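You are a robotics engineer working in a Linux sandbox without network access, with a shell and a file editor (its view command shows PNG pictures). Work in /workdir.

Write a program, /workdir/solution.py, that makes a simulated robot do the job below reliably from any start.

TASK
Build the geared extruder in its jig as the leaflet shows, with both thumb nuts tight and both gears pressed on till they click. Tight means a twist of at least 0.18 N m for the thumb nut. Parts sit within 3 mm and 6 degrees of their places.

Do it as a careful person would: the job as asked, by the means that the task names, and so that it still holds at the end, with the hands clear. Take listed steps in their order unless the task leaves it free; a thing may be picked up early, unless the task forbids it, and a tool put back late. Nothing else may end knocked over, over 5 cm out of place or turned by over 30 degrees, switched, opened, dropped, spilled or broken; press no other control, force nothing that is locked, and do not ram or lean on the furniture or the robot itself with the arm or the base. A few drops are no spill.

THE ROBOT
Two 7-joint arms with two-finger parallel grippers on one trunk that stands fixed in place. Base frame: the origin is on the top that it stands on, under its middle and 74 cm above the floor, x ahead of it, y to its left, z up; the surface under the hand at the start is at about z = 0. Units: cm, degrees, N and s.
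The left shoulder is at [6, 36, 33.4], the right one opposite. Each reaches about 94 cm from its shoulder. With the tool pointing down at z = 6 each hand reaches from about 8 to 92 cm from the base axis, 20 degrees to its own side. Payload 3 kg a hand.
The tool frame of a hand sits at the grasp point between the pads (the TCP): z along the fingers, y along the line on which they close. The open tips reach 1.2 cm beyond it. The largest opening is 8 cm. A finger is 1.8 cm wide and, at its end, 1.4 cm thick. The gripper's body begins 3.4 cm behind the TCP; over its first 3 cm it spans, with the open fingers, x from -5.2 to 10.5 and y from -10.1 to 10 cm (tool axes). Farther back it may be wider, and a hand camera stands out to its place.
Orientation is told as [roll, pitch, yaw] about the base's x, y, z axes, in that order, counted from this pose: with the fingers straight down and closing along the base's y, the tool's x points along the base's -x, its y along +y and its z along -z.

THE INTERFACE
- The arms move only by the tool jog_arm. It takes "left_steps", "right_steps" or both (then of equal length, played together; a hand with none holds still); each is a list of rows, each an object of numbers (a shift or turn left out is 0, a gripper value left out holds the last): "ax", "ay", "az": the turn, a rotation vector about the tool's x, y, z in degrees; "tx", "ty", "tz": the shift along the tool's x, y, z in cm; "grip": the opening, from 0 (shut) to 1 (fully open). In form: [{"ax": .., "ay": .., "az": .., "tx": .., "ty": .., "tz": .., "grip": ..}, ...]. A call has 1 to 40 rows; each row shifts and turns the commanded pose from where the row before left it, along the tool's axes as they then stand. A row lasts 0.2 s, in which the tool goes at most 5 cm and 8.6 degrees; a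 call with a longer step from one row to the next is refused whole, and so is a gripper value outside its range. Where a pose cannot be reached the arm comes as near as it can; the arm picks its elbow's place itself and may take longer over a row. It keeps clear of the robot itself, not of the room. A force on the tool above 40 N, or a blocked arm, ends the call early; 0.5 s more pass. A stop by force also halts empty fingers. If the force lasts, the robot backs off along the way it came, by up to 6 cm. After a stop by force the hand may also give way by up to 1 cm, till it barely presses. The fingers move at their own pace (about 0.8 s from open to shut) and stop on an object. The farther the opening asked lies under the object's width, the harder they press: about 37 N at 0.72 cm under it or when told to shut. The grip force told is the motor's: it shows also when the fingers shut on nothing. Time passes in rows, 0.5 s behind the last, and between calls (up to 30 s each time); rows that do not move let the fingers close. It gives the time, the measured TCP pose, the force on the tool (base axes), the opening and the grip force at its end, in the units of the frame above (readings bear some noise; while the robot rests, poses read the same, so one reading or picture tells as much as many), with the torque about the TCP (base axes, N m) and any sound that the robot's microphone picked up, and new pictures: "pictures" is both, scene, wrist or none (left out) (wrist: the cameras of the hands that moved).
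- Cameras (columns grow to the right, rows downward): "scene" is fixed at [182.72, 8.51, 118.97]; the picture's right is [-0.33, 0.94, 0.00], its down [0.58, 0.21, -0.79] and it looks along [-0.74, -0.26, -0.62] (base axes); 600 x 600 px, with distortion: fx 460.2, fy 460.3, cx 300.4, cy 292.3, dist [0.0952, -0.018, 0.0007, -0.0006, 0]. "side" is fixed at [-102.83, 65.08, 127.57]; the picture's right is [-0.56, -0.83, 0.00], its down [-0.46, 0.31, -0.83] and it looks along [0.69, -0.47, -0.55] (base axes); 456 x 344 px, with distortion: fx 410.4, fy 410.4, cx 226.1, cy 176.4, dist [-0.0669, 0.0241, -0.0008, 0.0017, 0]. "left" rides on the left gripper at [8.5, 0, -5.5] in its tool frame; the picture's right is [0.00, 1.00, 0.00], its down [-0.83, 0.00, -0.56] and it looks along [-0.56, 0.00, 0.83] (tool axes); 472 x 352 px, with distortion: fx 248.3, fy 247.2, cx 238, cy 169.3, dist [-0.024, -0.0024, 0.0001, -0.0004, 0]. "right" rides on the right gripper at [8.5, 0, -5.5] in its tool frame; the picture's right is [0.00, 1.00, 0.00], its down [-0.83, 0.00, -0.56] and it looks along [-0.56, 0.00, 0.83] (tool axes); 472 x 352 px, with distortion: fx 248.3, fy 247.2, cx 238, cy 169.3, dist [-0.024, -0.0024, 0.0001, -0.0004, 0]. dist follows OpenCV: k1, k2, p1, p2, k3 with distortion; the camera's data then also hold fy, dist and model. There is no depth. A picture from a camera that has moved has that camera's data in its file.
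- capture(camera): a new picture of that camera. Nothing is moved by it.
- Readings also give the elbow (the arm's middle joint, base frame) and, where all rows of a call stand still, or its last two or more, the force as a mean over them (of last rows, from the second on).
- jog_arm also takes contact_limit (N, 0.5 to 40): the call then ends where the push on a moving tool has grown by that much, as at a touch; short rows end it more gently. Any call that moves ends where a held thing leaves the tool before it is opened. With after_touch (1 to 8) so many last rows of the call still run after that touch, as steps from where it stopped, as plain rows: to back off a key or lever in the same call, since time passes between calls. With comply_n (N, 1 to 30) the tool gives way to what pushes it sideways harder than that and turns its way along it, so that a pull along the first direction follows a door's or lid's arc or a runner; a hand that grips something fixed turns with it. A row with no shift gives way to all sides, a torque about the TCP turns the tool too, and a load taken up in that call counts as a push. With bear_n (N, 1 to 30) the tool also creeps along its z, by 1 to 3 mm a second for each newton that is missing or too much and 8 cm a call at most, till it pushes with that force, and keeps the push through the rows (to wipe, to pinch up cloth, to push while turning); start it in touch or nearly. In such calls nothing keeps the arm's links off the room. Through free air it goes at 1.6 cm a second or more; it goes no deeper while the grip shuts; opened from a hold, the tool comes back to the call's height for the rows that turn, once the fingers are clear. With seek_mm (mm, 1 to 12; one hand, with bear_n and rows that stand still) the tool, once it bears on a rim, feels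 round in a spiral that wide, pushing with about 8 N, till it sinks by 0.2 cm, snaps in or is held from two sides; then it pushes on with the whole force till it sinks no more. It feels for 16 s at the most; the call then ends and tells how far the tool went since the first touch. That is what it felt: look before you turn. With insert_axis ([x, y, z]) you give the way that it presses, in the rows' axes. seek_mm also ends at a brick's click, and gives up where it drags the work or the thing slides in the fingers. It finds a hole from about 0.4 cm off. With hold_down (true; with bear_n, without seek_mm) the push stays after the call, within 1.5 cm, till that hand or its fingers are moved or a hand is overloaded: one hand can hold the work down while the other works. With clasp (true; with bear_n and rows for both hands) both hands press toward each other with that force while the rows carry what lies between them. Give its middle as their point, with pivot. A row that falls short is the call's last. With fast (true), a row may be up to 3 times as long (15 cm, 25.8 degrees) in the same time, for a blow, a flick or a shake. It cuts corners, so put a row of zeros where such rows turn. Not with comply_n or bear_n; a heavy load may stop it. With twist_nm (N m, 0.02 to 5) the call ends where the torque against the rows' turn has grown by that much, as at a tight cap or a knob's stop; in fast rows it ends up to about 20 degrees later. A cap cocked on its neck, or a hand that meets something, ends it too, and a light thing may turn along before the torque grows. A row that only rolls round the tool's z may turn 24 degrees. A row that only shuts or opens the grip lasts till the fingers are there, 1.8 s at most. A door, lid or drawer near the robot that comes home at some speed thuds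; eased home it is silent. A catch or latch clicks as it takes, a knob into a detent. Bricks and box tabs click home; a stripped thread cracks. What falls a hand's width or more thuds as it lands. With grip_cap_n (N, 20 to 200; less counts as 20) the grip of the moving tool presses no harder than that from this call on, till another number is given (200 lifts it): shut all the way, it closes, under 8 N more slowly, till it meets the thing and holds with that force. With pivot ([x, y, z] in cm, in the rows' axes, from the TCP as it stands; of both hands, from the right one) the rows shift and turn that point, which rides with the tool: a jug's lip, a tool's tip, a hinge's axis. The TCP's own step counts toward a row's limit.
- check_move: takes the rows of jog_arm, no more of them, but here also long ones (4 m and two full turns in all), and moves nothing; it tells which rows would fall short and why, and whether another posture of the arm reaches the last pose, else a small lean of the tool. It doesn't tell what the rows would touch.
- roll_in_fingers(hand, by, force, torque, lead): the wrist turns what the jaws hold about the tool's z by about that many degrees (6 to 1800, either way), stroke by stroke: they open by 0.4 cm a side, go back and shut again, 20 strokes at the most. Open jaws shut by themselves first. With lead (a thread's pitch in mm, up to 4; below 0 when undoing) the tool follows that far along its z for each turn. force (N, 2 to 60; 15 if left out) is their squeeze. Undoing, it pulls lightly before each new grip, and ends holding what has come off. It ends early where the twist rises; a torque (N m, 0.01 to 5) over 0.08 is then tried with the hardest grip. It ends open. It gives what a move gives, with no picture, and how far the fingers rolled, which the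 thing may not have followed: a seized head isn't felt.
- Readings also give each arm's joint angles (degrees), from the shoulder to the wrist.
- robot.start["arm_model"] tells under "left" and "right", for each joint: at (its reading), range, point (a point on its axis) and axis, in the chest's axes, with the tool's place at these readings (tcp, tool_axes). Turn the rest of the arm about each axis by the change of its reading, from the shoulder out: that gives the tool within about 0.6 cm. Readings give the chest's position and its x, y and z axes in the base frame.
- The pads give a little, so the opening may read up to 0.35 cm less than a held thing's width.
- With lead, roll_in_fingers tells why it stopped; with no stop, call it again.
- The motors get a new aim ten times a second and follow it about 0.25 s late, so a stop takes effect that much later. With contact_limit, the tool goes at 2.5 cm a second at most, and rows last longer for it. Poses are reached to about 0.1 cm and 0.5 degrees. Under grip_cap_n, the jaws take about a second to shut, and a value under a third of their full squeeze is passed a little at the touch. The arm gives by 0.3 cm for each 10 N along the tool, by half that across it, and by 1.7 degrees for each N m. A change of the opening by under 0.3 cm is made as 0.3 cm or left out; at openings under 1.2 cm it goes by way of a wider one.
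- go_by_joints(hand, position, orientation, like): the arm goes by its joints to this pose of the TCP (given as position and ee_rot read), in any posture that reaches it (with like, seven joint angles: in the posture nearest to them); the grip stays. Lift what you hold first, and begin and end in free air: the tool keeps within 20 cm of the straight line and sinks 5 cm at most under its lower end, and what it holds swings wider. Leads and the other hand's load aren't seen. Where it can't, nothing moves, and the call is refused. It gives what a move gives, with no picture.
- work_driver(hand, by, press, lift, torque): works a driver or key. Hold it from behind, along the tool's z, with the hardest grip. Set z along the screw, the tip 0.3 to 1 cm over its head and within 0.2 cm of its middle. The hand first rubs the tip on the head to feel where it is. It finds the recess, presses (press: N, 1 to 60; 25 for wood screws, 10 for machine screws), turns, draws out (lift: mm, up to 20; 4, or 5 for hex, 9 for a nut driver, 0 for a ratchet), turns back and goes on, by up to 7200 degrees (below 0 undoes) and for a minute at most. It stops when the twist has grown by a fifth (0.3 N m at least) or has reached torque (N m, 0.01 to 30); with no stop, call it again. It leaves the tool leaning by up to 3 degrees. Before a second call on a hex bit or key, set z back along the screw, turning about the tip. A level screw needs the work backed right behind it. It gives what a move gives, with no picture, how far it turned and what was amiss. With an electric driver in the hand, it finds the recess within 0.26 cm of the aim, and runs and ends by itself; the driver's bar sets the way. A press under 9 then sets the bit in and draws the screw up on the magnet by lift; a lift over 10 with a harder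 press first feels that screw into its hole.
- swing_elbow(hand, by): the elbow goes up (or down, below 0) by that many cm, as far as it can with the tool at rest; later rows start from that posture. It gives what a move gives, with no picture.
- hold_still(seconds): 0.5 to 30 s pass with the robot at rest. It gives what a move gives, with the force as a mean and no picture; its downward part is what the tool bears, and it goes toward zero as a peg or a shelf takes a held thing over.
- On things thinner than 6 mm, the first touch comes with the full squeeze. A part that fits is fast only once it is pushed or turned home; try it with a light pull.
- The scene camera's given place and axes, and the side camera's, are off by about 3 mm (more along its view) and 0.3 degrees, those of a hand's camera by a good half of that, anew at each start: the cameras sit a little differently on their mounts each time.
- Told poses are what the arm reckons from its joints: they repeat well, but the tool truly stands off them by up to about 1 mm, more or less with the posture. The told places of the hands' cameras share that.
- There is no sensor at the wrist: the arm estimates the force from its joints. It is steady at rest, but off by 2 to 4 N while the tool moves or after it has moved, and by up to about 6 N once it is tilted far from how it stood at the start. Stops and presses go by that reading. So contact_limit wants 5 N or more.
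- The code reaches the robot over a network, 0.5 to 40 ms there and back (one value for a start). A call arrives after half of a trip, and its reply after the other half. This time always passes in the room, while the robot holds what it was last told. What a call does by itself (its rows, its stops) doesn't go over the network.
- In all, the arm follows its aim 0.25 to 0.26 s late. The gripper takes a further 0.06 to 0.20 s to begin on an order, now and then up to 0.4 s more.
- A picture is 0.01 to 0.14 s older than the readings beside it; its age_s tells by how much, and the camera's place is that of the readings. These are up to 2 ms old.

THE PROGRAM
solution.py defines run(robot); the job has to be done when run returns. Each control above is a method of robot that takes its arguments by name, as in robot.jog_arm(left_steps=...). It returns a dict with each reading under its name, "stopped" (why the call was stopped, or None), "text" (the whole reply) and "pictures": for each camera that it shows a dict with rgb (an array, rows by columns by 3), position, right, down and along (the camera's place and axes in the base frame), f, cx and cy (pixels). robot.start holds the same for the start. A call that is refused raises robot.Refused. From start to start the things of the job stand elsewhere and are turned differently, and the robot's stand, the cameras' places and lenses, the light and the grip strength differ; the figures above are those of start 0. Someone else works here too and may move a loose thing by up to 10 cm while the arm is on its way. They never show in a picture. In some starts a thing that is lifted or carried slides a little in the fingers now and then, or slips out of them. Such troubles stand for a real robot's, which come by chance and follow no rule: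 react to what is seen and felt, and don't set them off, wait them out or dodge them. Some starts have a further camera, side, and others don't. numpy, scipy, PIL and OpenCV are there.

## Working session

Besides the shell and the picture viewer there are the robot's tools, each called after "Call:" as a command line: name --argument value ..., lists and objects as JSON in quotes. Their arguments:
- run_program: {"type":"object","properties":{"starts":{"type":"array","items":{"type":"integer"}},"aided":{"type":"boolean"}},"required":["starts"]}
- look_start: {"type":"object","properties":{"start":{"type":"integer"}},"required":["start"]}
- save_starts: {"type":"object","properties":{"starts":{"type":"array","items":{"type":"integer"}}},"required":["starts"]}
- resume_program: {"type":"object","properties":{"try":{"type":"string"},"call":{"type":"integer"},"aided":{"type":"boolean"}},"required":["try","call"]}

Start 0 reads:
clock: 0.0
left_position: [52.5, 25.57, 28.39]
left_ee_rot: [0.0, -0.1, 0.1]
left_ft_force: [0.0, 0.0, 0.0]
left_wrist_torque: [0.0, 0.0, 0.0]
left_finger_gap: 8.0
left_grasp_force: 0.1
left_joint angles: [6.6, -8.9, 5.9, 136.3, 1.2, 52.4, 11.8]
left_elbow: [9.11, 34.79, 65.9]
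right_position: [59.68, -29.39, 28.92]
right_ee_rot: [0.0, -0.1, 0.0]
right_ft_force: [0.0, 0.0, 0.0]
right_wrist_torque: [0.0, 0.0, 0.0]
right_finger_gap: 8.0
right_grasp_force: 0.0
right_joint angles: [4.4, 1.4, 2.6, 123.4, -0.1, 55.1, 7.1]
right_elbow: [15.01, -34.91, 64.8]
chest position: [0.0, -0.0, 33.42]
chest axes: [[1.0, 0.0, 0.0], [0.0, 1.0, 0.0], [0.0, 0.0, 1.0]]
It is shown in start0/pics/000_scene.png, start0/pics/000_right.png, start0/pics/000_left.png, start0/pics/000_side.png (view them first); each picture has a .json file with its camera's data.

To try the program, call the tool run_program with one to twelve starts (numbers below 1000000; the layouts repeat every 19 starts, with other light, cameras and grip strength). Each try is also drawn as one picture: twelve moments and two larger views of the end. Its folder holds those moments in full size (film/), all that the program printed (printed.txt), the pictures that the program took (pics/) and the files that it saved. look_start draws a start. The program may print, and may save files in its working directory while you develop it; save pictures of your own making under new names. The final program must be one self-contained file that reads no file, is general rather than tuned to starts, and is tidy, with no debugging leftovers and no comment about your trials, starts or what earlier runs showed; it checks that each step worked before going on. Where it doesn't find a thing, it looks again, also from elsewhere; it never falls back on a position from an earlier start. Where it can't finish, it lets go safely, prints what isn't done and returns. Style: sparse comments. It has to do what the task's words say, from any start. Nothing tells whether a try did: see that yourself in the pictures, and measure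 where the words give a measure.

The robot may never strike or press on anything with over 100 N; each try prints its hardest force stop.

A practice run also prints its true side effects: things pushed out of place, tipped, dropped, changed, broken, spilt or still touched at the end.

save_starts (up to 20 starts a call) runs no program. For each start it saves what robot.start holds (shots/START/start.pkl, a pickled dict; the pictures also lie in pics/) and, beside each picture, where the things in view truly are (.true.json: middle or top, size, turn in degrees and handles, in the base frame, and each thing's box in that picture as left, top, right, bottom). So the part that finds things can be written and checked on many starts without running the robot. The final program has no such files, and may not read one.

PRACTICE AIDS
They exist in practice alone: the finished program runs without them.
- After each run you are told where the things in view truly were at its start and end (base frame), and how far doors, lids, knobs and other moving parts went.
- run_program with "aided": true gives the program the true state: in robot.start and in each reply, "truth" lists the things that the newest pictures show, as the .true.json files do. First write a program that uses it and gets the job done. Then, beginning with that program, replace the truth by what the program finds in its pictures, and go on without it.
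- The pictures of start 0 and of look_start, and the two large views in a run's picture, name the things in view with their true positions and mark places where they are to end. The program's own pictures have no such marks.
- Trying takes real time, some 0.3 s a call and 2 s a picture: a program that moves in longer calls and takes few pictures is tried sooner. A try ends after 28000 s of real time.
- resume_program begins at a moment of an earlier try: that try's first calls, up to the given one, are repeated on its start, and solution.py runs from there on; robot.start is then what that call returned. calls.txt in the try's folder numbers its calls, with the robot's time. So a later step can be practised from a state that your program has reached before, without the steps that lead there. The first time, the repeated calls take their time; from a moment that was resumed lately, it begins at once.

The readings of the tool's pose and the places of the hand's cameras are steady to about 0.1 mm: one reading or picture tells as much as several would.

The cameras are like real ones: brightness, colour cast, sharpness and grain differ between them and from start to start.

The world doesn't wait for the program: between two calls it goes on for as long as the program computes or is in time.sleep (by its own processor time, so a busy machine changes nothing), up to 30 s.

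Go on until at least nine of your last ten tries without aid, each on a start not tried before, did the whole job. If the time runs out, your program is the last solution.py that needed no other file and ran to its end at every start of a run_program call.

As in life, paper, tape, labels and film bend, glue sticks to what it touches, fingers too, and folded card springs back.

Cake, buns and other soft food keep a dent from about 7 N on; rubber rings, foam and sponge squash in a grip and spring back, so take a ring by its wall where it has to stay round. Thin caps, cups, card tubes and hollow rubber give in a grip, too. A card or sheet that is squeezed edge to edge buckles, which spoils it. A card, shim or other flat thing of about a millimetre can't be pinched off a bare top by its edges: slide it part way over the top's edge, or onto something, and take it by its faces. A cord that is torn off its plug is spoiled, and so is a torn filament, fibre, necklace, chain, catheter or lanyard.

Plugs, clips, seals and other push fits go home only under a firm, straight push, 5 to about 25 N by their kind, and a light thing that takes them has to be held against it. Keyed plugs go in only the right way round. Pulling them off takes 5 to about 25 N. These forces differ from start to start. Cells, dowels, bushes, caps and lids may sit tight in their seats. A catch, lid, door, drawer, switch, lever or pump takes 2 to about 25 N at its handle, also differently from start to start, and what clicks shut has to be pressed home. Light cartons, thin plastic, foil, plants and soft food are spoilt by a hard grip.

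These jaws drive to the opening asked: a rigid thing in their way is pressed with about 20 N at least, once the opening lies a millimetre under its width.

```bash
cd /workdir; ls -laR . | head -50; nproc; free -g; python3 -c "import cv2, scipy, numpy; print(cv2.__version__, scipy.__version__, numpy.__version__)"
```

```text
.:
total 16
drwxr-xr-x  4 agent agent 4096 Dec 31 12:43 .
drwxr-xr-x 22 root  root  4096 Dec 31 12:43 ..
drwxr-xr-x  2 agent agent 4096 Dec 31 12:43 pics
drwxr-xr-x  3 agent agent 4096 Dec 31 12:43 start0

./pics:
total 8
drwxr-xr-x 2 agent agent 4096 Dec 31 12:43 .
drwxr-xr-x 4 agent agent 4096 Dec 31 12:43 ..

./start0:
total 12
drwxr-xr-x 3 agent agent 4096 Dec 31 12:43 .
drwxr-xr-x 4 agent agent 4096 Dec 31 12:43 ..
drwxr-xr-x 2 agent agent 4096 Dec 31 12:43 pics

./start0/pics:
total 1344
drwxr-xr-x 2 agent agent   4096 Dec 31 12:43 .
drwxr-xr-x 3 agent agent   4096 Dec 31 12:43 ..
-rw-r--r-- 1 agent agent    271 Jan  1  1970 000_left.json
-rw-r--r-- 1 agent agent 262214 Jan  1  1970 000_left.png
-rw-r--r-- 1 agent agent    273 Jan  1  1970 000_right.json
-rw-r--r-- 1 agent agent 270248 Jan  1  1970 000_right.png
-rw-r--r-- 1 agent agent    274 Jan  1  1970 000_scene.json
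-rw-r--r-- 1 agent agent 548637 Jan  1  1970 000_scene.png
-rw-r--r-- 1 agent agent    278 Jan  1  1970 000_side.json
-rw-r--r-- 1 agent agent 266050 Jan  1  1970 000_side.png
2
               total        used        free      shared  buff/cache   available
Mem:               3           0           3           0           0           3
Swap:              0           0           0
4.12.0 1.16.1 2.3.5
```

View /workdir/start0/pics/000_scene.png

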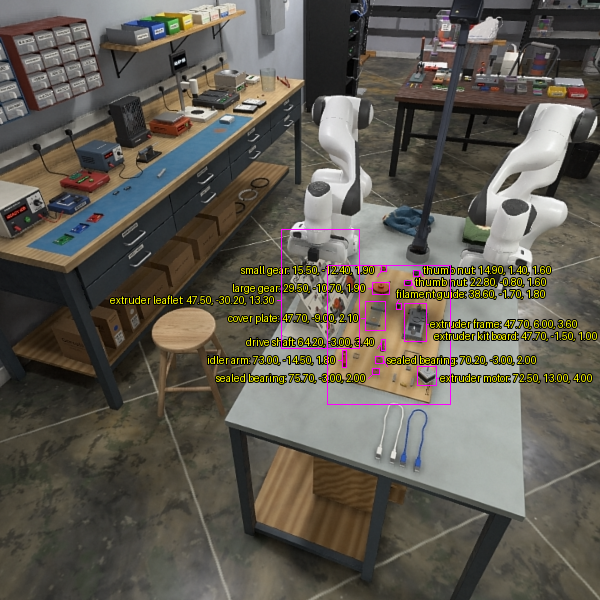

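View /workdir/start0/pics/000_right.png

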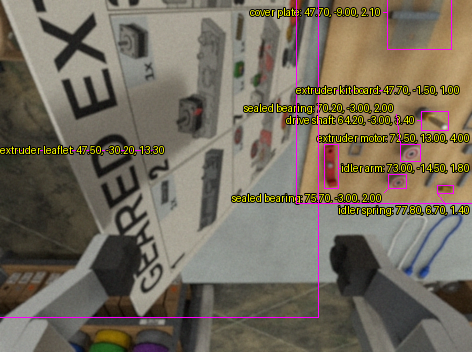

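View /workdir/start0/pics/000_left.png

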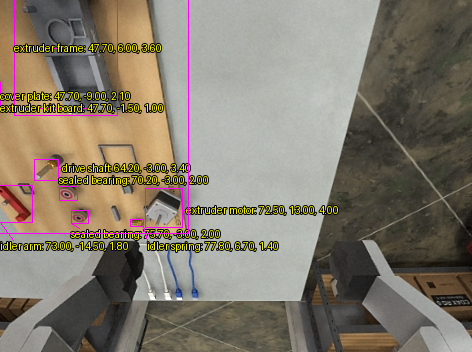

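View /workdir/start0/pics/000_side.png

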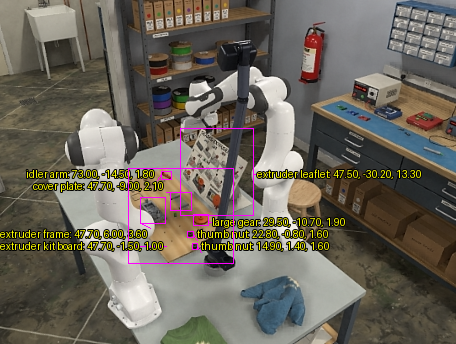

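Call:
save_starts --starts '[0,1,2,3,4,5,6,7,8,9,10,11,12,13,14,15,16,17,18]'

```text
shots/0: start.pkl, pics/000_scene.true.json, pics/000_right.true.json, pics/000_left.true.json, pics/000_side.true.json
shots/1: start.pkl, pics/000_scene.true.json, pics/000_right.true.json, pics/000_left.true.json, pics/000_side.true.json
shots/2: start.pkl, pics/000_scene.true.json, pics/000_right.true.json, pics/000_left.true.json, pics/000_side.true.json
shots/3: start.pkl, pics/000_scene.true.json, pics/000_right.true.json, pics/000_left.true.json, pics/000_side.true.json
shots/4: start.pkl, pics/000_scene.true.json, pics/000_right.true.json, pics/000_left.true.json, pics/000_side.true.json
shots/5: start.pkl, pics/000_scene.true.json, pics/000_right.true.json, pics/000_left.true.json, pics/000_side.true.json
shots/6: start.pkl, pics/000_scene.true.json, pics/000_right.true.json, pics/000_left.true.json, pics/000_side.true.json
shots/7: start.pkl, pics/000_scene.true.json, pics/000_right.true.json, pics/000_left.true.json, pics/000_side.true.json
shots/8: start.pkl, pics/000_scene.true.json, pics/000_right.true.json, pics/000_left.true.json, pics/000_side.true.json
shots/9: start.pkl, pics/000_scene.true.json, pics/000_right.true.json, pics/000_left.true.json, pics/000_side.true.json
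shots/10: start.pkl, pics/000_scene.true.json, pics/000_right.true.json, pics/000_left.true.json, pics/000_side.true.json
shots/11: start.pkl, pics/000_scene.true.json, pics/000_right.true.json, pics/000_left.true.json, pics/000_side.true.json
shots/12: start.pkl, pics/000_scene.true.json, pics/000_right.true.json, pics/000_left.true.json, pics/000_side.true.json
shots/13: start.pkl, pics/000_scene.true.json, pics/000_right.true.json, pics/000_left.true.json, pics/000_side.true.json
shots/14: start.pkl, pics/000_scene.true.json, pics/000_right.true.json, pics/000_left.true.json, pics/000_side.true.json
shots/15: start.pkl, pics/000_scene.true.json, pics/000_right.true.json, pics/000_left.true.json, pics/000_side.true.json
shots/16: start.pkl, pics/000_scene.true.json, pics/000_right.true.json, pics/000_left.true.json, pics/000_side.true.json
shots/17: start.pkl, pics/000_scene.true.json, pics/000_right.true.json, pics/000_left.true.json, pics/000_side.true.json
shots/18: start.pkl, pics/000_scene.true.json, pics/000_right.true.json, pics/000_left.true.json, pics/000_side.true.json
```

```bash
cd /workdir; ls -R shots | head -30; ls pics | head; cat start0/pics/*.json
```

```text
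shots:
0
1
10
11
12
13
14
15
16
17
18
2
3
4
5
6
7
8
9

shots/0:
pics
start.pkl

shots/0/pics:
000_left.json
000_left.png
000_left.true.json
000_right.json
{"position": [43.93, 25.48, 33.8], "right": [-0.0025, 1.0, -0.0019], "down": [0.8259, 0.0032, 0.5638], "along": [0.5638, -0.0002, -0.826], "f": 248.3, "cx": 238.0, "cy": 169.3, "fy": 247.2, "dist": [-0.024, -0.0024, 0.0001, -0.0004, 0], "model": "radial", "age_s": 0.074}{"position": [51.16, -29.5, 34.39], "right": [-0.0009, 1.0, -0.0014], "down": [0.8262, 0.0016, 0.5634], "along": [0.5634, -0.0006, -0.8262], "f": 248.3, "cx": 238.0, "cy": 169.3, "fy": 247.2, "dist": [-0.024, -0.0024, 0.0001, -0.0004, 0], "model": "radial", "age_s": 0.079}{"position": [182.72, 8.51, 118.97], "right": [-0.3324, 0.9431, 0.0], "down": [0.5837, 0.2057, -0.7855], "along": [-0.7408, -0.2611, -0.6189], "f": 460.2, "cx": 300.4, "cy": 292.3, "fy": 460.3, "dist": [0.0952, -0.018, 0.0007, -0.0006, 0], "model": "radial", "age_s": 0.086}{"position": [-102.83, 65.08, 127.57], "right": [-0.5643, -0.8256, 0.0], "down": [-0.4567, 0.3122, -0.8331], "along": [0.6878, -0.4701, -0.5532], "f": 410.4, "cx": 226.1, "cy": 176.4, "fy": 410.4, "dist": [-0.0669, 0.0241, -0.0008, 0.0017, 0], "model": "radial", "age_s": 0.104}
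```

```bash
cd /workdir; cat shots/0/pics/000_scene.true.json; echo; python3 -c "
import pickle
d=pickle.load(open('shots/0/start.pkl','rb'))
for k,v in d.items():
    if k=='pictures':
        for c,p in v.items(): print(c,{a:(b if a!='rgb' else b.shape) for a,b in p.items()})
    else: print(k,':',v)
"
```

```text
{"time_s": 0.0, "things": [{"name": "extruder motor", "centre": [72.5, 13.0, 4.0], "size": [4.2, 4.2, 6.4], "yaw": -129.0, "tilt": 0, "foot_top_z": [0.8, 7.2], "box": [417, 366, 436, 385]}, {"name": "sealed bearing", "centre": [75.7, -3.0, 2.0], "size": [2.4, 2.4, 0.8], "yaw": 180.0, "tilt": 0, "foot_top_z": [1.6, 2.4], "box": [372, 368, 379, 374]}, {"name": "drive shaft", "centre": [64.2, -3.0, 3.4], "size": [1.2, 1.2, 4.9], "yaw": 180.0, "tilt": 0, "foot_top_z": [1.0, 5.9], "box": [381, 339, 385, 350]}, {"name": "idler arm", "centre": [73.0, -14.5, 1.8], "size": [1.4, 7.1, 2.0], "yaw": 103.0, "tilt": 0, "foot_top_z": [0.8, 2.8], "box": [342, 350, 346, 367]}, {"name": "sealed bearing", "centre": [70.2, -3.0, 2.0], "size": [2.4, 2.4, 0.8], "yaw": 180.0, "tilt": 0, "foot_top_z": [1.6, 2.4], "box": [375, 356, 383, 363]}, {"name": "idler spring", "centre": [77.8, 6.7, 1.4], "size": [2.2, 1.2, 1.2], "yaw": -98.0, "tilt": 0, "foot_top_z": [0.8, 2.0]}, {"name": "filament guide", "centre": [38.6, -1.7, 1.8], "size": [1.4, 2.1, 2.0], "yaw": -112.0, "tilt": 0, "foot_top_z": [0.8, 2.8], "box": [396, 303, 401, 309]}, {"name": "cover plate", "centre": [47.7, -9.0, 2.1], "size": [15.6, 4.4, 0.6], "yaw": -180.0, "tilt": 0, "foot_top_z": [1.8, 2.4], "box": [365, 301, 385, 330]}, {"name": "thumb nut", "centre": [14.9, 1.4, 1.6], "size": [2.6, 2.6, 1.5], "yaw": 125.0, "tilt": 0, "foot_top_z": [0.8, 2.3], "box": [413, 270, 419, 276]}, {"name": "thumb nut", "centre": [22.8, -0.8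, 1.6], "size": [2.6, 2.6, 1.5], "yaw": 141.0, "tilt": 0, "foot_top_z": [0.8, 2.3], "box": [404, 280, 411, 285]}, {"name": "small gear", "centre": [15.5, -12.4, 1.9], "size": [2.5, 2.5, 2.1], "yaw": 83.0, "tilt": 0, "foot_top_z": [0.8, 2.9], "box": [381, 265, 386, 271]}, {"name": "large gear", "centre": [29.5, -10.7, 1.9], "size": [7.1, 7.2, 2.1], "yaw": -111.0, "tilt": 0, "foot_top_z": [0.8, 2.9], "box": [372, 282, 389, 294]}, {"name": "extruder leaflet", "centre": [47.5, -30.2, 13.3], "size": [42.0, 19.3, 26.5], "yaw": 180.0, "tilt": 0, "foot_top_z": [0.0, 26.5], "box": [281, 229, 359, 348]}, {"name": "extruder frame", "centre": [47.7, 6.0, 3.6], "size": [15.6, 6.0, 5.6], "yaw": -180.0, "tilt": 0, "foot_top_z": [0.8, 6.5], "box": [404, 303, 426, 341]}, {"name": "extruder kit board", "centre": [47.7, -1.5, 1.0], "size": [68.0, 34.0, 2.0], "yaw": -180.0, "tilt": 0, "foot_top_z": [0.0, 2.0], "box": [327, 265, 450, 404]}]}
stopped : None
text : clock: 0.0
left_position: [52.5, 25.57, 28.39]
left_ee_rot: [0.0, -0.1, 0.1]
left_ft_force: [0.0, 0.0, 0.0]
left_wrist_torque: [0.0, 0.0, 0.0]
left_finger_gap: 8.0
left_grasp_force: 0.1
left_joint angles: [6.6, -8.9, 5.9, 136.3, 1.2, 52.4, 11.8]
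left_elbow: [9.11, 34.79, 65.9]
right_position: [59.68, -29.39, 28.92]
right_ee_rot: [0.0, -0.1, 0.0]
right_ft_force: [0.0, 0.0, 0.0]
right_wrist_torque: [0.0, 0.0, 0.0]
right_finger_gap: 8.0
right_grasp_force: 0.0
right_joint angles: [4.4, 1.4, 2.6, 123.4, -0.1, 55.1, 7.1]
right_elbow: [15.01, -34.91, 64.8]
chest position: [0.0, -0.0, 33.42]
chest axes: [[1.0, 0.0, 0.0], [0.0, 1.0, 0.0], [0.0, 0.0, 1.0]]
clock : 0.0
left_position : [52.5, 25.57, 28.39]
left_ee_rot : [0.0, -0.1, 0.1]
left_ft_force : [0.0, 0.0, 0.0]
left_wrist_torque : [0.0, 0.0, 0.0]
left_finger_gap : 8.0
left_grasp_force : 0.1
left_joint angles : [6.6, -8.9, 5.9, 136.3, 1.2, 52.4, 11.8]
left_elbow : [9.11, 34.79, 65.9]
right_position : [59.68, -29.39, 28.92]
right_ee_rot : [0.0, -0.1, 0.0]
right_ft_force : [0.0, 0.0, 0.0]
right_wrist_torque : [0.0, 0.0, 0.0]
right_finger_gap : 8.0
right_grasp_force : 0.0
right_joint angles : [4.4, 1.4, 2.6, 123.4, -0.1, 55.1, 7.1]
right_elbow : [15.01, -34.91, 64.8]
chest position : [0.0, -0.0, 33.42]
chest axes : [[1.0, 0.0, 0.0], [0.0, 1.0, 0.0], [0.0, 0.0, 1.0]]
scene {'position': array([182.72,   8.51, 118.97]), 'right': array([-0.3324,  0.9431,  0.    ]), 'down': array([ 0.5837,  0.2057, -0.7855]), 'along': array([-0.7408, -0.2611, -0.6189]), 'f': 460.2, 'cx': 300.4, 'cy': 292.3, 'fy': 460.3, 'dist': array([ 0.0952, -0.018 ,  0.0007, -0.0006,  0.    ]), 'model': 'radial', 'age_s': 0.086, 'rgb': (600, 600, 3)}
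right {'position': array([ 51.16, -29.5 ,  34.39]), 'right': array([-9.0e-04,  1.0e+00, -1.4e-03]), 'down': array([0.8262, 0.0016, 0.5634]), 'along': array([ 5.634e-01, -6.000e-04, -8.262e-01]), 'f': 248.3, 'cx': 238.0, 'cy': 169.3, 'fy': 247.2, 'dist': array([-0.024 , -0.0024,  0.0001, -0.0004,  0.    ]), 'model': 'radial', 'age_s': 0.079, 'rgb': (352, 472, 3)}
left {'position': array([43.93, 25.48, 33.8 ]), 'right': array([-0.0025,  1.    , -0.0019]), 'down': array([0.8259, 0.0032, 0.5638]), 'along': array([ 5.638e-01, -2.000e-04, -8.260e-01]), 'f': 248.3, 'cx': 238.0, 'cy': 169.3, 'fy': 247.2, 'dist': array([-0.024 , -0.0024,  0.0001, -0.0004,  0.    ]), 'model': 'radial', 'age_s': 0.074, 'rgb': (352, 472, 3)}
side {'position': array([-102.83,   65.08,  127.57]), 'right': array([-0.5643, -0.8256,  0.    ]), 'down': array([-0.4567,  0.3122, -0.8331]), 'along': array([ 0.6878, -0.4701, -0.5532]), 'f': 410.4, 'cx': 226.1, 'cy': 176.4, 'fy': 410.4, 'dist': array([-0.0669,  0.0241, -0.0008,  0.0017,  0.    ]), 'model': 'radial', 'age_s': 0.104, 'rgb': (344, 456, 3)}
arm_model : {'left': {'at': [6.58, -8.86, 5.94, 136.27, 1.17, 52.42, 11.83], 'range': [[-164.0, 164.0], [-99.0, 99.0], [-164.0, 164.0], [6.0, 174.0], [-164.0, 164.0], [-33.0, 179.0], [-209.0, 119.0]], 'point': [[6.0, 36.0, 0.0], [6.0, 36.0, 0.0], [1.17, 36.56, 31.23], [9.12, 34.78, 32.49], [43.84, 27.39, 15.68], [43.84, 27.39, 15.68], [52.48, 25.59, 5.0]], 'axis': [[0.0, 0.0, -1.0], [0.1145, 0.9934, 0.0], [0.1529, -0.0176, -0.9881], [0.2156, 0.9764, 0.0159], [-0.7771, 0.1616, 0.6082], [0.2034, 0.9791, -0.0003], [-0.0021, 0.0007, 1.0]], 'slides': [False, False, False, False, False, False, False], 'tcp': [52.5, 25.58, -5.0], 'tool_axes': [[-1.0, -0.0016, -0.0021], [-0.0016, 1.0, -0.0007], [0.0021, -0.0007, -1.0]]},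 'right': {'at': [4.38, 1.42, 2.64, 123.43, -0.09, 55.07, 7.07], 'range': [[-164.0, 164.0], [-99.0, 99.0], [-164.0, 164.0], [6.0, 174.0], [-164.0, 164.0], [-33.0, 179.0], [-209.0, 119.0]], 'point': [[6.0, -36.0, 0.0], [6.0, -36.0, 0.0], [6.78, -35.94, 31.59], [14.97, -34.93, 31.39], [50.92, -30.49, 16.22], [50.92, -30.49, 16.22], [59.67, -29.4, 5.53]], 'axis': [[0.0, 0.0, 1.0], [-0.0764, 0.9971, 0.0], [0.0248, 0.0019, 0.9997], [-0.1222, 0.9925, 0.0011], [0.8144, 0.1009, -0.5714], [-0.1231, 0.9924, -0.0002], [0.0015, 0.0, -1.0]], 'slides': [False, False, False, False, False, False, False], 'tcp': [59.69, -29.4, -4.47], 'tool_axes': [[-1.0, -0.0001, -0.0015], [-0.0001, 1.0, 0.0], [0.0015, 0.0, -1.0]]}}
```

```bash
cd /workdir; cat > /tmp/summ.py <<'E'
import json,glob,pickle
for s in range(19):
    th={}
    for f in glob.glob(f'shots/{s}/pics/*.true.json'):
        for t in json.load(open(f))['things']:
            th[(t['name'],tuple(t['centre']))]=t
    d=pickle.load(open(f'shots/{s}/start.pkl','rb'))
    print('START',s,list(d['pictures']),d['left_position'],d['right_position'],d['pictures']['scene']['position'], d['chest position'], d['arm_model']['left']['point'][0])
    print('   ','; '.join(f"{k[0].replace('extruder ','')} {k[1][0]},{k[1][1]},{k[1][2]} y{t['yaw']:.0f}"+(f" t{t['tilt']}" if t['tilt'] else '') for k,t in sorted(th.items())))
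E
python3 /tmp/summ.py
```

```text
START 0 ['scene', 'right', 'left', 'side'] [52.5, 25.57, 28.39] [59.68, -29.39, 28.92] [182.72   8.51 118.97] [0.0, -0.0, 33.42] [6.0, 36.0, 0.0]
    cover plate 47.7,-9.0,2.1 y-180; drive shaft 64.2,-3.0,3.4 y180; frame 47.7,6.0,3.6 y-180; kit board 47.7,-1.5,1.0 y-180; leaflet 47.5,-30.2,13.3 y180; motor 72.5,13.0,4.0 y-129; filament guide 38.6,-1.7,1.8 y-112; idler arm 73.0,-14.5,1.8 y103; idler spring 77.8,6.7,1.4 y-98; large gear 29.5,-10.7,1.9 y-111; sealed bearing 70.2,-3.0,2.0 y180; sealed bearing 75.7,-3.0,2.0 y180; small gear 15.5,-12.4,1.9 y83; thumb nut 14.9,1.4,1.6 y125; thumb nut 22.8,-0.8,1.6 y141
START 1 ['scene', 'right', 'left', 'side'] [52.92, 34.04, 29.53] [51.97, -17.38, 29.29] [ 80.18  -8.07 153.23] [-0.02, 0.02, 33.39] [6.0, 36.0, 0.0]
    cover plate 47.7,-9.0,2.1 y-180; drive shaft 64.2,-3.0,3.4 y-180; frame 47.7,6.0,3.6 y-180; kit board 47.7,-1.5,1.0 y-180; leaflet 50.7,-30.3,13.3 y-178; motor 40.8,-2.3,4.0 y-130; filament guide 67.4,14.6,1.8 y55; idler arm 64.7,-10.1,1.8 y173; idler spring 80.3,-12.2,1.4 y-8 t11; large gear 33.9,12.0,1.9 y-109; sealed bearing 70.2,-3.0,2.0 y-180; sealed bearing 75.7,-3.0,2.0 y-180; small gear 46.3,-16.8,1.9 y135; thumb nut 25.7,11.4,1.6 y50; thumb nut 55.2,13.9,1.6 y146
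START 2 ['scene', 'right', 'left', 'side'] [55.03, 21.73, 26.26] [50.55, -18.66, 25.41] [149.33  -6.83 115.39] [-0.01, -0.0, 33.4] [6.0, 36.0, 0.0]
    cover plate 47.7,-9.0,2.1 y-180; drive shaft 64.2,-3.0,3.4 y180; frame 47.7,6.0,3.6 y-180; kit board 47.7,-1.5,1.0 y-180; leaflet 47.7,-29.5,13.3 y180; motor 60.6,-10.5,4.0 y-153; filament guide 76.0,-11.9,1.8 y-158; idler arm 80.8,3.1,1.8 y154; idler spring 52.8,13.0,1.4 y-93; large gear 31.7,-5.6,1.9 y44; sealed bearing 70.2,-3.0,2.0 y180; sealed bearing 75.7,-3.0,2.0 y180; small gear 20.1,6.1,1.9 y-83; thumb nut 19.8,11.5,1.6 y-120; thumb nut 42.8,-16.2,1.6 y-103
START 3 ['scene', 'right', 'left', 'side'] [67.31, 14.03, 33.19] [57.52, -35.99, 29.78] [171.69  82.67 139.92] [-0.01, 0.02, 33.39] [6.0, 36.0, 0.0]Traceback (most recent call last):
  File "/tmp/summ.py", line 9, in <module>
    print('   ','; '.join(f"{k[0].replace('extruder ','')} {k[1][0]},{k[1][1]},{k[1][2]} y{t['yaw']:.0f}"+(f" t{t['tilt']}" if t['tilt'] else '') for k,t in sorted(th.items())))
                ~~~~~~~~~^^^^^^^^^^^^^^^^^^^^^^^^^^^^^^^^^^^^^^^^^^^^^^^^^^^^^^^^^^^^^^^^^^^^^^^^^^^^^^^^^^^^^^^^^^^^^^^^^^^^^^^^^^^^^^^^^^^^^^^^^^^^^^^^^^^^^^^^^^^^^^^^^^^^^^^
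  File "/tmp/summ.py", line 9, in <genexpr>
    print('   ','; '.join(f"{k[0].replace('extruder ','')} {k[1][0]},{k[1][1]},{k[1][2]} y{t['yaw']:.0f}"+(f" t{t['tilt']}" if t['tilt'] else '') for k,t in sorted(th.items())))
                                                                                           ~^^^^^^^
KeyError: 'yaw'
```

```bash
cd /workdir; python3 -c "
from PIL import Image
W=Image.new('RGB',(1600,1200))
for i in range(12):
    W.paste(Image.open(f'shots/{i}/pics/000_scene.png').resize((400,400)),(i%4*400,i//4*400))
W.save('/tmp/a.png')"
```

```text
(no output)
```

View /tmp/a.png

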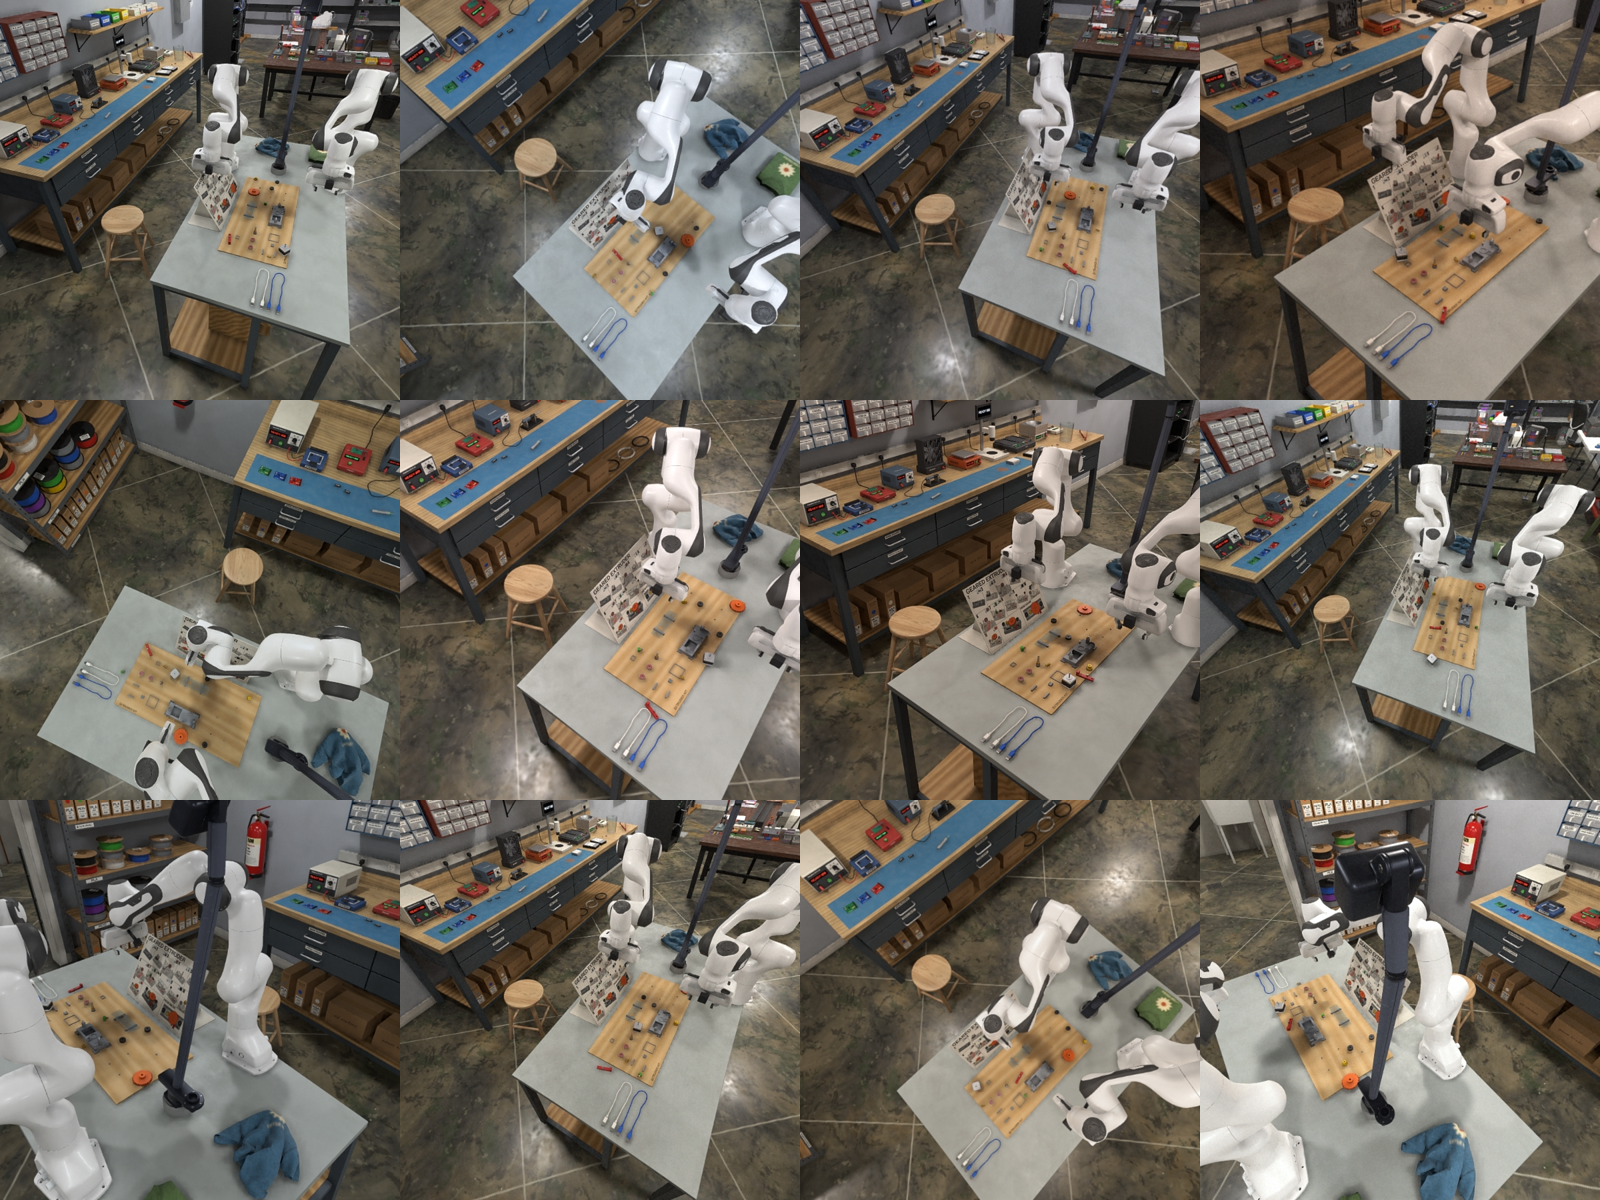

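```bash
cd /workdir; cat > /tmp/summ.py <<'E'
import json,glob,pickle,sys
for s in map(int,sys.argv[1:]):
    th={}
    for f in glob.glob(f'shots/{s}/pics/*.true.json'):
        for t in json.load(open(f))['things']:
            th[(t['name'],tuple(t['centre']))]=t
    d=pickle.load(open(f'shots/{s}/start.pkl','rb'))
    print('START',s,len(d['pictures']),d['left_position'],d['right_position'])
    def f(k,t):
        n=k[0].replace('extruder ','').replace('idler ','').replace('filament ','').replace('sealed ','').replace('thumb ','')
        return f"{n} {k[1][0]},{k[1][1]},{k[1][2]} y{t.get('yaw')}"+(f" t{t['tilt']}" if t.get('tilt') else '')+(str(t) if 'yaw' not in t else '')
    print('   ','; '.join(f(k,t) for k,t in sorted(th.items()) if not any(w in k[0] for w in ('bearing','shaft','cover','frame'))))
E
python3 /tmp/summ.py $(seq 3 18)
```

```text
START 3 4 [67.31, 14.03, 33.19] [57.52, -35.99, 29.78]
    blue network lead 93.0,12.8,0.3 yNone{'name': 'blue network lead', 'centre': [93.0, 12.8, 0.3], 'corners': [[85.9, 14.7, 0.2], [85.9, 11.6, 0.2], [101.8, 10.8, 0.6], [101.8, 14.8, 0.6]], 'top_z': 0.6, 'box': [217, 170, 245, 233]}; kit board 47.7,-1.5,1.0 y-180.0; leaflet 46.1,-30.7,13.3 y-178.0; motor 69.6,-15.2,4.0 y-33.0; guide 46.0,-14.9,1.8 y-123.0; arm 79.3,14.2,1.8 y123.0; spring 56.0,0.5,1.4 y63.0; large gear 13.5,-8.4,1.8 y71.0 t13; small gear 41.1,-3.1,1.9 y45.0; nut 14.6,10.9,1.6 y42.0; nut 24.2,-16.6,1.6 y-136.0
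START 4 4 [49.95, 15.6, 33.7] [53.18, -25.75, 27.88]
    kit board 47.7,-1.5,1.0 y-180.0; leaflet 44.4,-30.3,13.3 y180.0; motor 59.5,-10.0,4.0 y158.0; guide 85.1,0.3,1.0 y-64.0; arm 78.0,-15.2,1.8 y-130.0; spring 65.9,-11.0,1.4 y-15.0; large gear 44.3,14.9,1.9 y16.0; small gear 19.8,-14.9,1.9 y-129.0; nut 32.1,13.3,1.6 y163.0; nut 42.9,-14.6,1.6 y-97.0
START 5 4 [59.63, 34.56, 34.18] [51.23, -12.12, 25.87]
    kit board 47.7,-1.5,1.0 y-180.0; leaflet 47.4,-29.9,13.3 y-179.0; motor 52.4,15.0,4.0 y-69.0; guide 65.5,-10.5,1.8 y-146.0; arm 84.8,7.5,1.2 y-19.0 t19; spring 66.1,10.1,1.7 y-74.0 t15; large gear 18.2,13.0,1.9 y-87.0; small gear 30.8,-8.0,1.9 y-78.0; nut 27.9,-1.3,1.6 y172.0; nut 37.9,13.4,1.6 y-28.0
START 6 4 [55.09, 28.66, 29.12] [56.12, -18.1, 30.45]
    kit board 47.7,-1.5,1.0 y-180.0; leaflet 50.0,-31.6,13.3 y-180.0; motor 65.6,12.3,4.0 y-95.0; guide 60.5,-13.2,1.8 y-123.0; arm 58.0,15.0,1.8 y9.0; spring 61.8,0.1,1.4 y-6.0; large gear 19.1,-8.3,1.9 y145.0; small gear 52.8,13.9,1.9 y-46.0; nut 36.1,-14.4,1.6 y47.0; nut 42.0,-2.8,1.6 y-112.0
START 7 4 [59.66, 20.48, 31.02] [50.78, -20.43, 29.03]
    kit board 47.7,-1.5,1.0 y180.0; leaflet 45.7,-31.0,13.3 y-180.0; motor 84.6,-7.0,3.6 y152.0 t13; guide 55.4,13.5,1.8 y105.0; arm 63.2,-9.7,1.8 y-167.0; spring 43.6,0.1,1.4 y-131.0; large gear 17.8,12.5,1.9 y15.0; small gear 35.8,-17.0,1.9 y-175.0; nut 35.8,1.2,1.6 y-91.0; nut 58.3,-6.4,1.6 y103.0
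START 8 4 [64.04, 27.16, 35.51] [59.45, -20.68, 27.66]
    kit board 47.7,-1.5,1.0 y-180.0; leaflet 46.3,-31.0,13.3 y179.0; motor 78.6,11.4,4.0 y132.0; guide 54.7,-3.8,1.8 y-39.0; arm 85.2,-4.9,1.0 y3.0; spring 45.8,11.0,1.4 y175.0; large gear 17.1,2.8,1.9 y166.0; nut 37.2,-13.2,1.6 y0.0; nut 38.4,-2.1,1.6 y-145.0
START 9 4 [50.35, 19.94, 30.38] [47.94, -21.31, 33.27]
    kit board 47.7,-1.5,1.0 y-180.0; leaflet 44.9,-31.1,13.3 y-180.0; motor 57.3,-2.7,4.0 y100.0; guide 80.3,8.5,1.8 y59.0; arm 85.0,-7.1,1.0 y-162.0; spring 76.5,0.5,1.4 y163.0 t169; large gear 16.6,11.2,1.9 y-84.0; small gear 43.7,13.6,1.9 y4.0; nut 35.3,-8.7,1.6 y169.0; nut 37.9,-1.2,1.6 y-80.0
START 10 4 [51.31, 21.12, 32.56] [51.36, -25.18, 29.11]
    kit board 47.7,-1.5,1.0 y-180.0; leaflet 50.1,-30.5,13.3 y180.0; motor 75.9,-14.3,4.0 y154.0; guide 59.9,7.4,1.8 y-95.0; arm 56.4,-1.2,1.8 y104.0; spring 80.1,-4.7,1.4 y162.0; large gear 27.7,9.5,1.9 y71.0; small gear 15.5,10.6,1.9 y-167.0; nut 14.4,-11.6,1.6 y-63.0; nut 16.7,-0.7,1.6 y-67.0
START 11 4 [56.03, 37.1, 27.91] [66.41, -14.71, 25.32]
    kit board 47.7,-1.5,1.0 y-180.0; leaflet 47.3,-30.4,13.3 y-178.0; motor 69.3,12.9,4.0 y147.0; guide 52.2,-2.2,1.8 y-104.0; arm 57.4,12.8,1.8 y-119.0; spring 83.3,-1.3,0.6 y91.0; large gear 14.1,2.9,1.9 y-81.0; small gear 22.7,1.1,1.9 y70.0; nut 27.4,-15.3,1.6 y-144.0; nut 28.0,-4.4,1.6 y76.0; white network lead 93.0,6.0,0.3 yNone{'name': 'white network lead', 'centre': [93.0, 6.0, 0.3], 'corners': [[86.1, 7.6, 0.2], [86.0, 4.1, 0.2], [101.8, 4.0, 0.6], [101.8, 8.0, 0.6]], 'top_z': 0.6, 'box': [72, 231, 98, 261]}
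START 12 4 [58.04, 30.53, 31.11] [55.68, -16.47, 32.89]
    kit board 47.7,-1.5,1.0 y-180.0; leaflet 49.3,-30.8,13.3 y-179.0; motor 75.5,-10.2,4.0 y-19.0; guide 76.3,1.0,1.8 y-174.0; arm 65.2,9.5,2.2 y29.0; spring 84.2,-3.1,0.6 y21.0; large gear 17.0,-6.9,1.9 y-78.0; small gear 27.9,-11.3,1.9 y-50.0; nut 35.0,7.7,1.6 y-118.0; nut 47.8,-15.4,1.6 y-9.0
START 13 4 [51.84, 32.68, 28.38] [55.58, -10.55, 32.36]
    kit board 42.7,-1.5,1.0 y-180.0; leaflet 42.1,-31.1,13.3 y-178.0; motor 55.3,13.9,4.0 y0.0; guide 66.1,-7.0,1.8 y10.0; arm 76.1,13.4,1.8 y-131.0; spring 79.8,5.3,0.9 y-177.0 t19; large gear 10.0,7.5,1.9 y-107.0; small gear 18.7,-15.8,1.9 y-104.0; nut 27.3,14.8,1.6 y162.0; nut 47.8,-3.0,1.6 y166.0
START 14 4 [59.46, 26.43, 34.76] [58.01, -36.54, 35.8]
    leaflet 45.0,-30.9,13.3 y180.0; motor 67.9,-15.3,4.0 y-88.0; guide 55.2,-14.9,1.8 y-91.0; arm 62.2,-10.7,1.8 y90.0; spring 78.9,2.7,1.4 y-83.0; large gear 17.4,13.6,1.9 y-151.0; small gear 26.8,7.8,1.9 y158.0; nut 43.0,12.9,1.6 y-27.0; nut 44.4,-15.4,1.6 y123.0
START 15 4 [61.82, 30.34, 34.4] [66.19, -22.24, 34.71]
    kit board 47.7,-1.5,1.0 y-180.0; leaflet 45.2,-31.1,13.3 y178.0; motor 40.7,-1.3,4.0 y-176.0; guide 66.0,-7.8,1.8 y56.0; arm 73.1,10.1,2.0 y-32.0 t40; spring 65.5,7.0,1.4 y-72.0; large gear 20.3,-6.1,1.9 y170.0; small gear 49.0,-15.0,1.9 y93.0; nut 20.4,-15.3,1.6 y-149.0; nut 56.6,12.9,1.6 y-156.0
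START 16 4 [44.47, 27.32, 33.94] [53.53, -17.23, 35.03]
    kit board 47.7,-1.5,1.0 y-180.0; leaflet 49.1,-31.5,13.3 y-179.0; motor 41.6,14.9,4.0 y-174.0; guide 71.3,11.1,1.8 y128.0; arm 75.0,-19.4,1.6 y-60.0 t15; spring 63.3,1.6,1.4 y30.0 t11; large gear 26.8,-13.2,1.9 y176.0; small gear 27.9,2.0,1.9 y13.0; nut 15.9,1.1,1.6 y122.0; nut 34.1,12.6,1.6 y84.0
START 17 4 [52.05, 23.61, 35.74] [60.33, -22.6, 32.52]
    kit board 47.7,-1.5,1.0 y-180.0; leaflet 49.8,-30.7,13.3 y179.0; motor 54.0,14.6,4.0 y-95.0; guide 68.6,11.6,1.8 y-37.0; arm 58.7,-12.2,1.8 y-10.0; spring 79.1,-9.3,1.4 y96.0; large gear 17.0,6.9,1.9 y-86.0; small gear 37.6,-0.3,1.9 y-109.0; nut 15.9,-13.8,1.6 y84.0; nut 35.5,-11.4,1.6 y-99.0
START 18 4 [64.57, 26.51, 27.85] [56.21, -16.25, 31.77]
    blue network lead 93.0,12.8,0.3 yNone{'name': 'blue network lead', 'centre': [93.0, 12.8, 0.3], 'corners': [[85.9, 14.7, 0.2], [85.9, 11.6, 0.2], [101.8, 10.8, 0.6], [101.8, 14.8, 0.6]], 'top_z': 0.6, 'box': [149, 198, 184, 259]}; kit board 47.7,-1.5,1.0 y-180.0; leaflet 45.6,-31.3,13.3 y180.0; motor 53.0,14.3,4.0 y-41.0; guide 59.8,0.9,1.8 y-128.0; arm 76.4,8.6,2.6 y-146.0; spring 76.8,-9.6,1.4 y-6.0; large gear 19.9,-7.0,1.9 y162.0; small gear 32.3,-6.4,1.9 y93.0; nut 38.3,-14.2,1.6 y170.0; nut 59.9,6.7,1.6 y-89.0
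```

```bash
mkdir -p /workdir/dev; cd /workdir; cat > dev/lib0.py <<'E'
import numpy as np, cv2, pickle
from scipy.spatial.transform import Rotation as Rot
R0=np.diag([-1.,1,-1])
def rpy(r,p,y): return Rot.from_euler('xyz',[r,p,y],degrees=True).as_matrix()@R0
class Arm:
    def __init__(s,robot,hand):
        s.r=robot;s.h=hand;s.upd(robot.start)
    def upd(s,o):
        s.o=o
        s.p=np.array(o[s.h+'_position'],float);s.R=rpy(*o[s.h+'_ee_rot'])
        s.f=np.array(o[s.h+'_ft_force']);s.gap=o[s.h+'_finger_gap'];s.q=o[s.h+'_joint angles']
        return o
    def jog(s,rows,**k):
        return s.upd(s.r.jog_arm(**{s.h+'_steps':rows},**k))
    def rows(s,p,R=None,step=4.,ang=8.,grip=None):
        R=s.R if R is None else R
        p=np.array(p,float)
        rv=Rot.from_matrix(s.R.T@R).as_rotvec(degrees=True)
        n=int(max(1,np.ceil(np.linalg.norm(p-s.p)/step),np.ceil(np.linalg.norm(rv)/ang)))
        out=[];Rc=s.R.copy();d=(p-s.p)/n;dR=Rot.from_rotvec(rv/n,degrees=True).as_matrix()
        for i in range(n):
            t=Rc.T@d
            row=dict(tx=t[0],ty=t[1],tz=t[2],ax=rv[0]/n,ay=rv[1]/n,az=rv[2]/n)
            row={a:float(b) for a,b in row.items()}
            if grip is not None: row['grip']=grip
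            out.append(row);Rc=Rc@dR
        return out
    def go(s,p,R=None,step=4.,ang=8.,grip=None,**k):
        rows=s.rows(p,R,step,ang,grip)
        for i in range(0,len(rows),40):
            o=s.jog(rows[i:i+40],**k)
            if o['stopped']: print('STOPPED',o['stopped']);break
        return o
    def cam_at(s,c,R):
        return s.go(np.array(c)-R@np.array([8.5,0,-5.5]),R)
    def pic(s):
        return s.r.capture(camera=s.h)['pictures'][s.h]
E
cat > dev/t1.py <<'E'
def run(robot):
    L=Arm(robot,'left');Rr=Arm(robot,'right')
    Rr.go([40,-55,45])
    print(Rr.o['text'])
    R=rpy(0,-29,-90)
    n=np.array([0,.89,.45]);up=np.array([0,-.45,.89]);c=np.array([47.5,-27.2,13.3])
    L.go([47.5,10,28],rpy(0,0,-90))
    L.cam_at(c+n*27+up*0,R);print(L.p,L.q);L.pic()
    for v in (7,0,-7):
        for u in (13,0,-13):
            L.cam_at(c+n*14+up*v+np.array([u,0,0]),R if v>-7 else rpy(0,-20,-90));print(L.p,L.q);L.pic()
    o=robot.capture(camera='scene');print(o.keys(),o['text'])
E
cat dev/lib0.py dev/t1.py > solution.py
```

```text
(no output)
```

Call:
run_program --starts '[0]' --aided true

```text
start 0: the program ran to its end; ended at 23 s after 23 calls; force stops 0; side effects: none; picture: runs/002_start0/film.png
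truly, at the start (base frame, cm): extruder motor middle [72.5, 13.0, 4.0], turned -129.0 degrees; sealed bearing middle [75.7, -3.0, 2.0], turned 180.0 degrees; drive shaft middle [64.2, -3.0, 3.4], turned 180.0 degrees; idler arm middle [73.0, -14.5, 1.8], turned 103.0 degrees; sealed bearing middle [70.2, -3.0, 2.0], turned 180.0 degrees; idler spring middle [77.8, 6.7, 1.4], turned -98.0 degrees; filament guide middle [38.6, -1.7, 1.8], turned -112.0 degrees; cover plate middle [47.7, -9.0, 2.1], turned -180.0 degrees; thumb nut middle [14.9, 1.4, 1.6], turned 125.0 degrees; thumb nut middle [22.8, -0.8, 1.6], turned 141.0 degrees; small gear middle [15.5, -12.4, 1.9], turned 83.0 degrees; large gear middle [29.5, -10.7, 1.9], turned -111.0 degrees; extruder leaflet middle [47.5, -30.2, 13.3], turned 180.0 degrees; extruder frame middle [47.7, 6.0, 3.6], turned -180.0 degrees; extruder kit board middle [47.7, -1.5, 1.0], turned -180.0 degrees
truly, at the end (base frame, cm): extruder motor middle [72.5, 13.0, 4.0], turned -129.0 degrees; sealed bearing middle [75.7, -3.0, 2.0], turned 180.0 degrees; drive shaft middle [64.2, -3.0, 3.4], turned 180.0 degrees; idler arm middle [73.0, -14.5, 1.8], turned 103.0 degrees; sealed bearing middle [70.2, -3.0, 2.0], turned 180.0 degrees; idler spring middle [77.8, 6.7, 1.4], turned -98.0 degrees; filament guide middle [38.6, -1.7, 1.8], turned -112.0 degrees; cover plate middle [47.7, -9.0, 2.1], turned -180.0 degrees; thumb nut middle [14.9, 1.4, 1.6], turned 125.0 degrees; thumb nut middle [22.8, -0.8, 1.6], turned 141.0 degrees; large gear middle [29.5, -10.7, 1.9], turned -111.0 degrees; extruder leaflet middle [47.5, -30.2, 13.3], turned 180.0 degrees; extruder kit board middle [47.7, -1.5, 1.0], turned -180.0 degrees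; extruder frame middle [47.7, 6.0, 3.6], turned -180.0 degrees
clock: 3.3
left_position: [52.5, 25.58, 28.38]
left_ee_rot: [0.0, -0.1, 0.1]
left_ft_force: [-0.1, 0.6, 0.4]
left_wrist_torque: [-0.07, -0.02, 0.05]
left_finger_gap: 8.0
left_grasp_force: 0.1
left_joint angles: [6.6, -8.9, 5.9, 136.3, 1.2, 52.4, 11.8]
left_elbow: [9.11, 34.79, 65.9]
right_position: [40.01, -54.99, 45.02]
right_ee_rot: [0.0, -0.1, 0.0]
right_ft_force: [0.5, 1.2, -0.3]
right_wrist_torque: [-0.06, 0.04, 0.03]
right_finger_gap: 8.0
right_grasp_force: 0.0
right_joint angles: [-9.6, -32.2, -15.4, 131.4, -8.3, 79.9, -21.2]
right_elbow: [-4.28, -36.51, 64.4]
right joints allow a turn about the tool's z of: [210.0, -240.0]
chest position: [0.0, -0.0, 33.42]
chest axes: [[1.0, 0.0, 0.0], [0.0, 1.0, 0.0], [0.0, 0.0, 1.0]]
[ 47.48 -13.19  24.9 ] [27.9, 15.3, 21.0, 119.4, 31.0, 28.0, -67.9]
[ 60.57 -27.99  25.23] [38.6, 51.4, 13.3, 60.6, 12.9, 48.3, -51.9]
[ 47.43 -27.98  25.08] [43.2, 33.0, 14.5, 93.1, 16.8, 31.7, -48.8]
[ 34.57 -27.93  25.16] [49.7, 22.3, 16.8, 111.0, 16.5, 22.0, -40.0]
[ 60.48 -24.91  18.89] [35.8, 50.1, 14.1, 72.2, 16.2, 39.4, -57.7]
[ 47.5  -24.8   18.88] [39.3, 34.5, 17.3, 100.8, 18.4, 23.7, -53.5]
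[ 34.47 -24.8   18.93] [46.8, 24.8, 19.2, 117.8, 22.6, 13.5, -48.2]
[ 60.49 -21.67  11.15] [37.7, 54.1, 9.9, 73.4, 10.3, 40.0, -54.8]
[ 47.51 -21.4   11.01] [43.2, 39.1, 11.1, 102.1, 13.8, 24.1, -51.2]
[ 34.55 -21.4   11.07] [51.6, 30.0, 12.2, 119.4, 13.7, 13.8, -41.5]
dict_keys(['stopped', 'text', 'taken', 'truth', 'pictures']) taken
```

```bash
cd /workdir; ls runs runs/002_start0 runs/002_start0/pics; head -8 runs/002_start0/calls.txt | cut -c1-200
```

```text
runs:
002_start0

runs/002_start0:
calls.txt
film
film.png
pics
printed.txt
solution.py

runs/002_start0/pics:
000_left.json
000_left.png
000_right.json
000_right.png
000_scene.json
000_scene.png
000_side.json
000_side.png
005_left.json
005_left.png
007_left.json
007_left.png
009_left.json
009_left.png
012_left.json
012_left.png
014_left.json
014_left.png
016_left.json
016_left.png
018_left.json
018_left.png
021_left.json
021_left.png
023_left.json
023_left.png
025_left.json
025_left.png
026_scene.json
026_scene.png
1 3.3 s jog_arm
2 6.2 s jog_arm
3 7.9 s jog_arm
4 8.0 s capture
5 9.6 s jog_arm
6 9.6 s capture
7 11.1 s jog_arm
8 11.1 s capture
```

```bash
cd /workdir; cat > dev/mont.py <<'E'
import sys
from PIL import Image
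# mont.py out cols scale files...
out,cols,sc=sys.argv[1],int(sys.argv[2]),float(sys.argv[3]);fs=sys.argv[4:]
ims=[Image.open(f).convert('RGB') for f in fs]
w,h=int(ims[0].width*sc),int(ims[0].height*sc)
W=Image.new('RGB',(w*cols,h*((len(ims)+cols-1)//cols)))
for i,m in enumerate(ims): W.paste(m.resize((w,h),Image.LANCZOS),(i%cols*w,i//cols*h))
W.save(out)
E
P=runs/002_start0/pics; python3 dev/mont.py /tmp/a.png 1 3 $P/005_left.png
```

```text
(no output)
```

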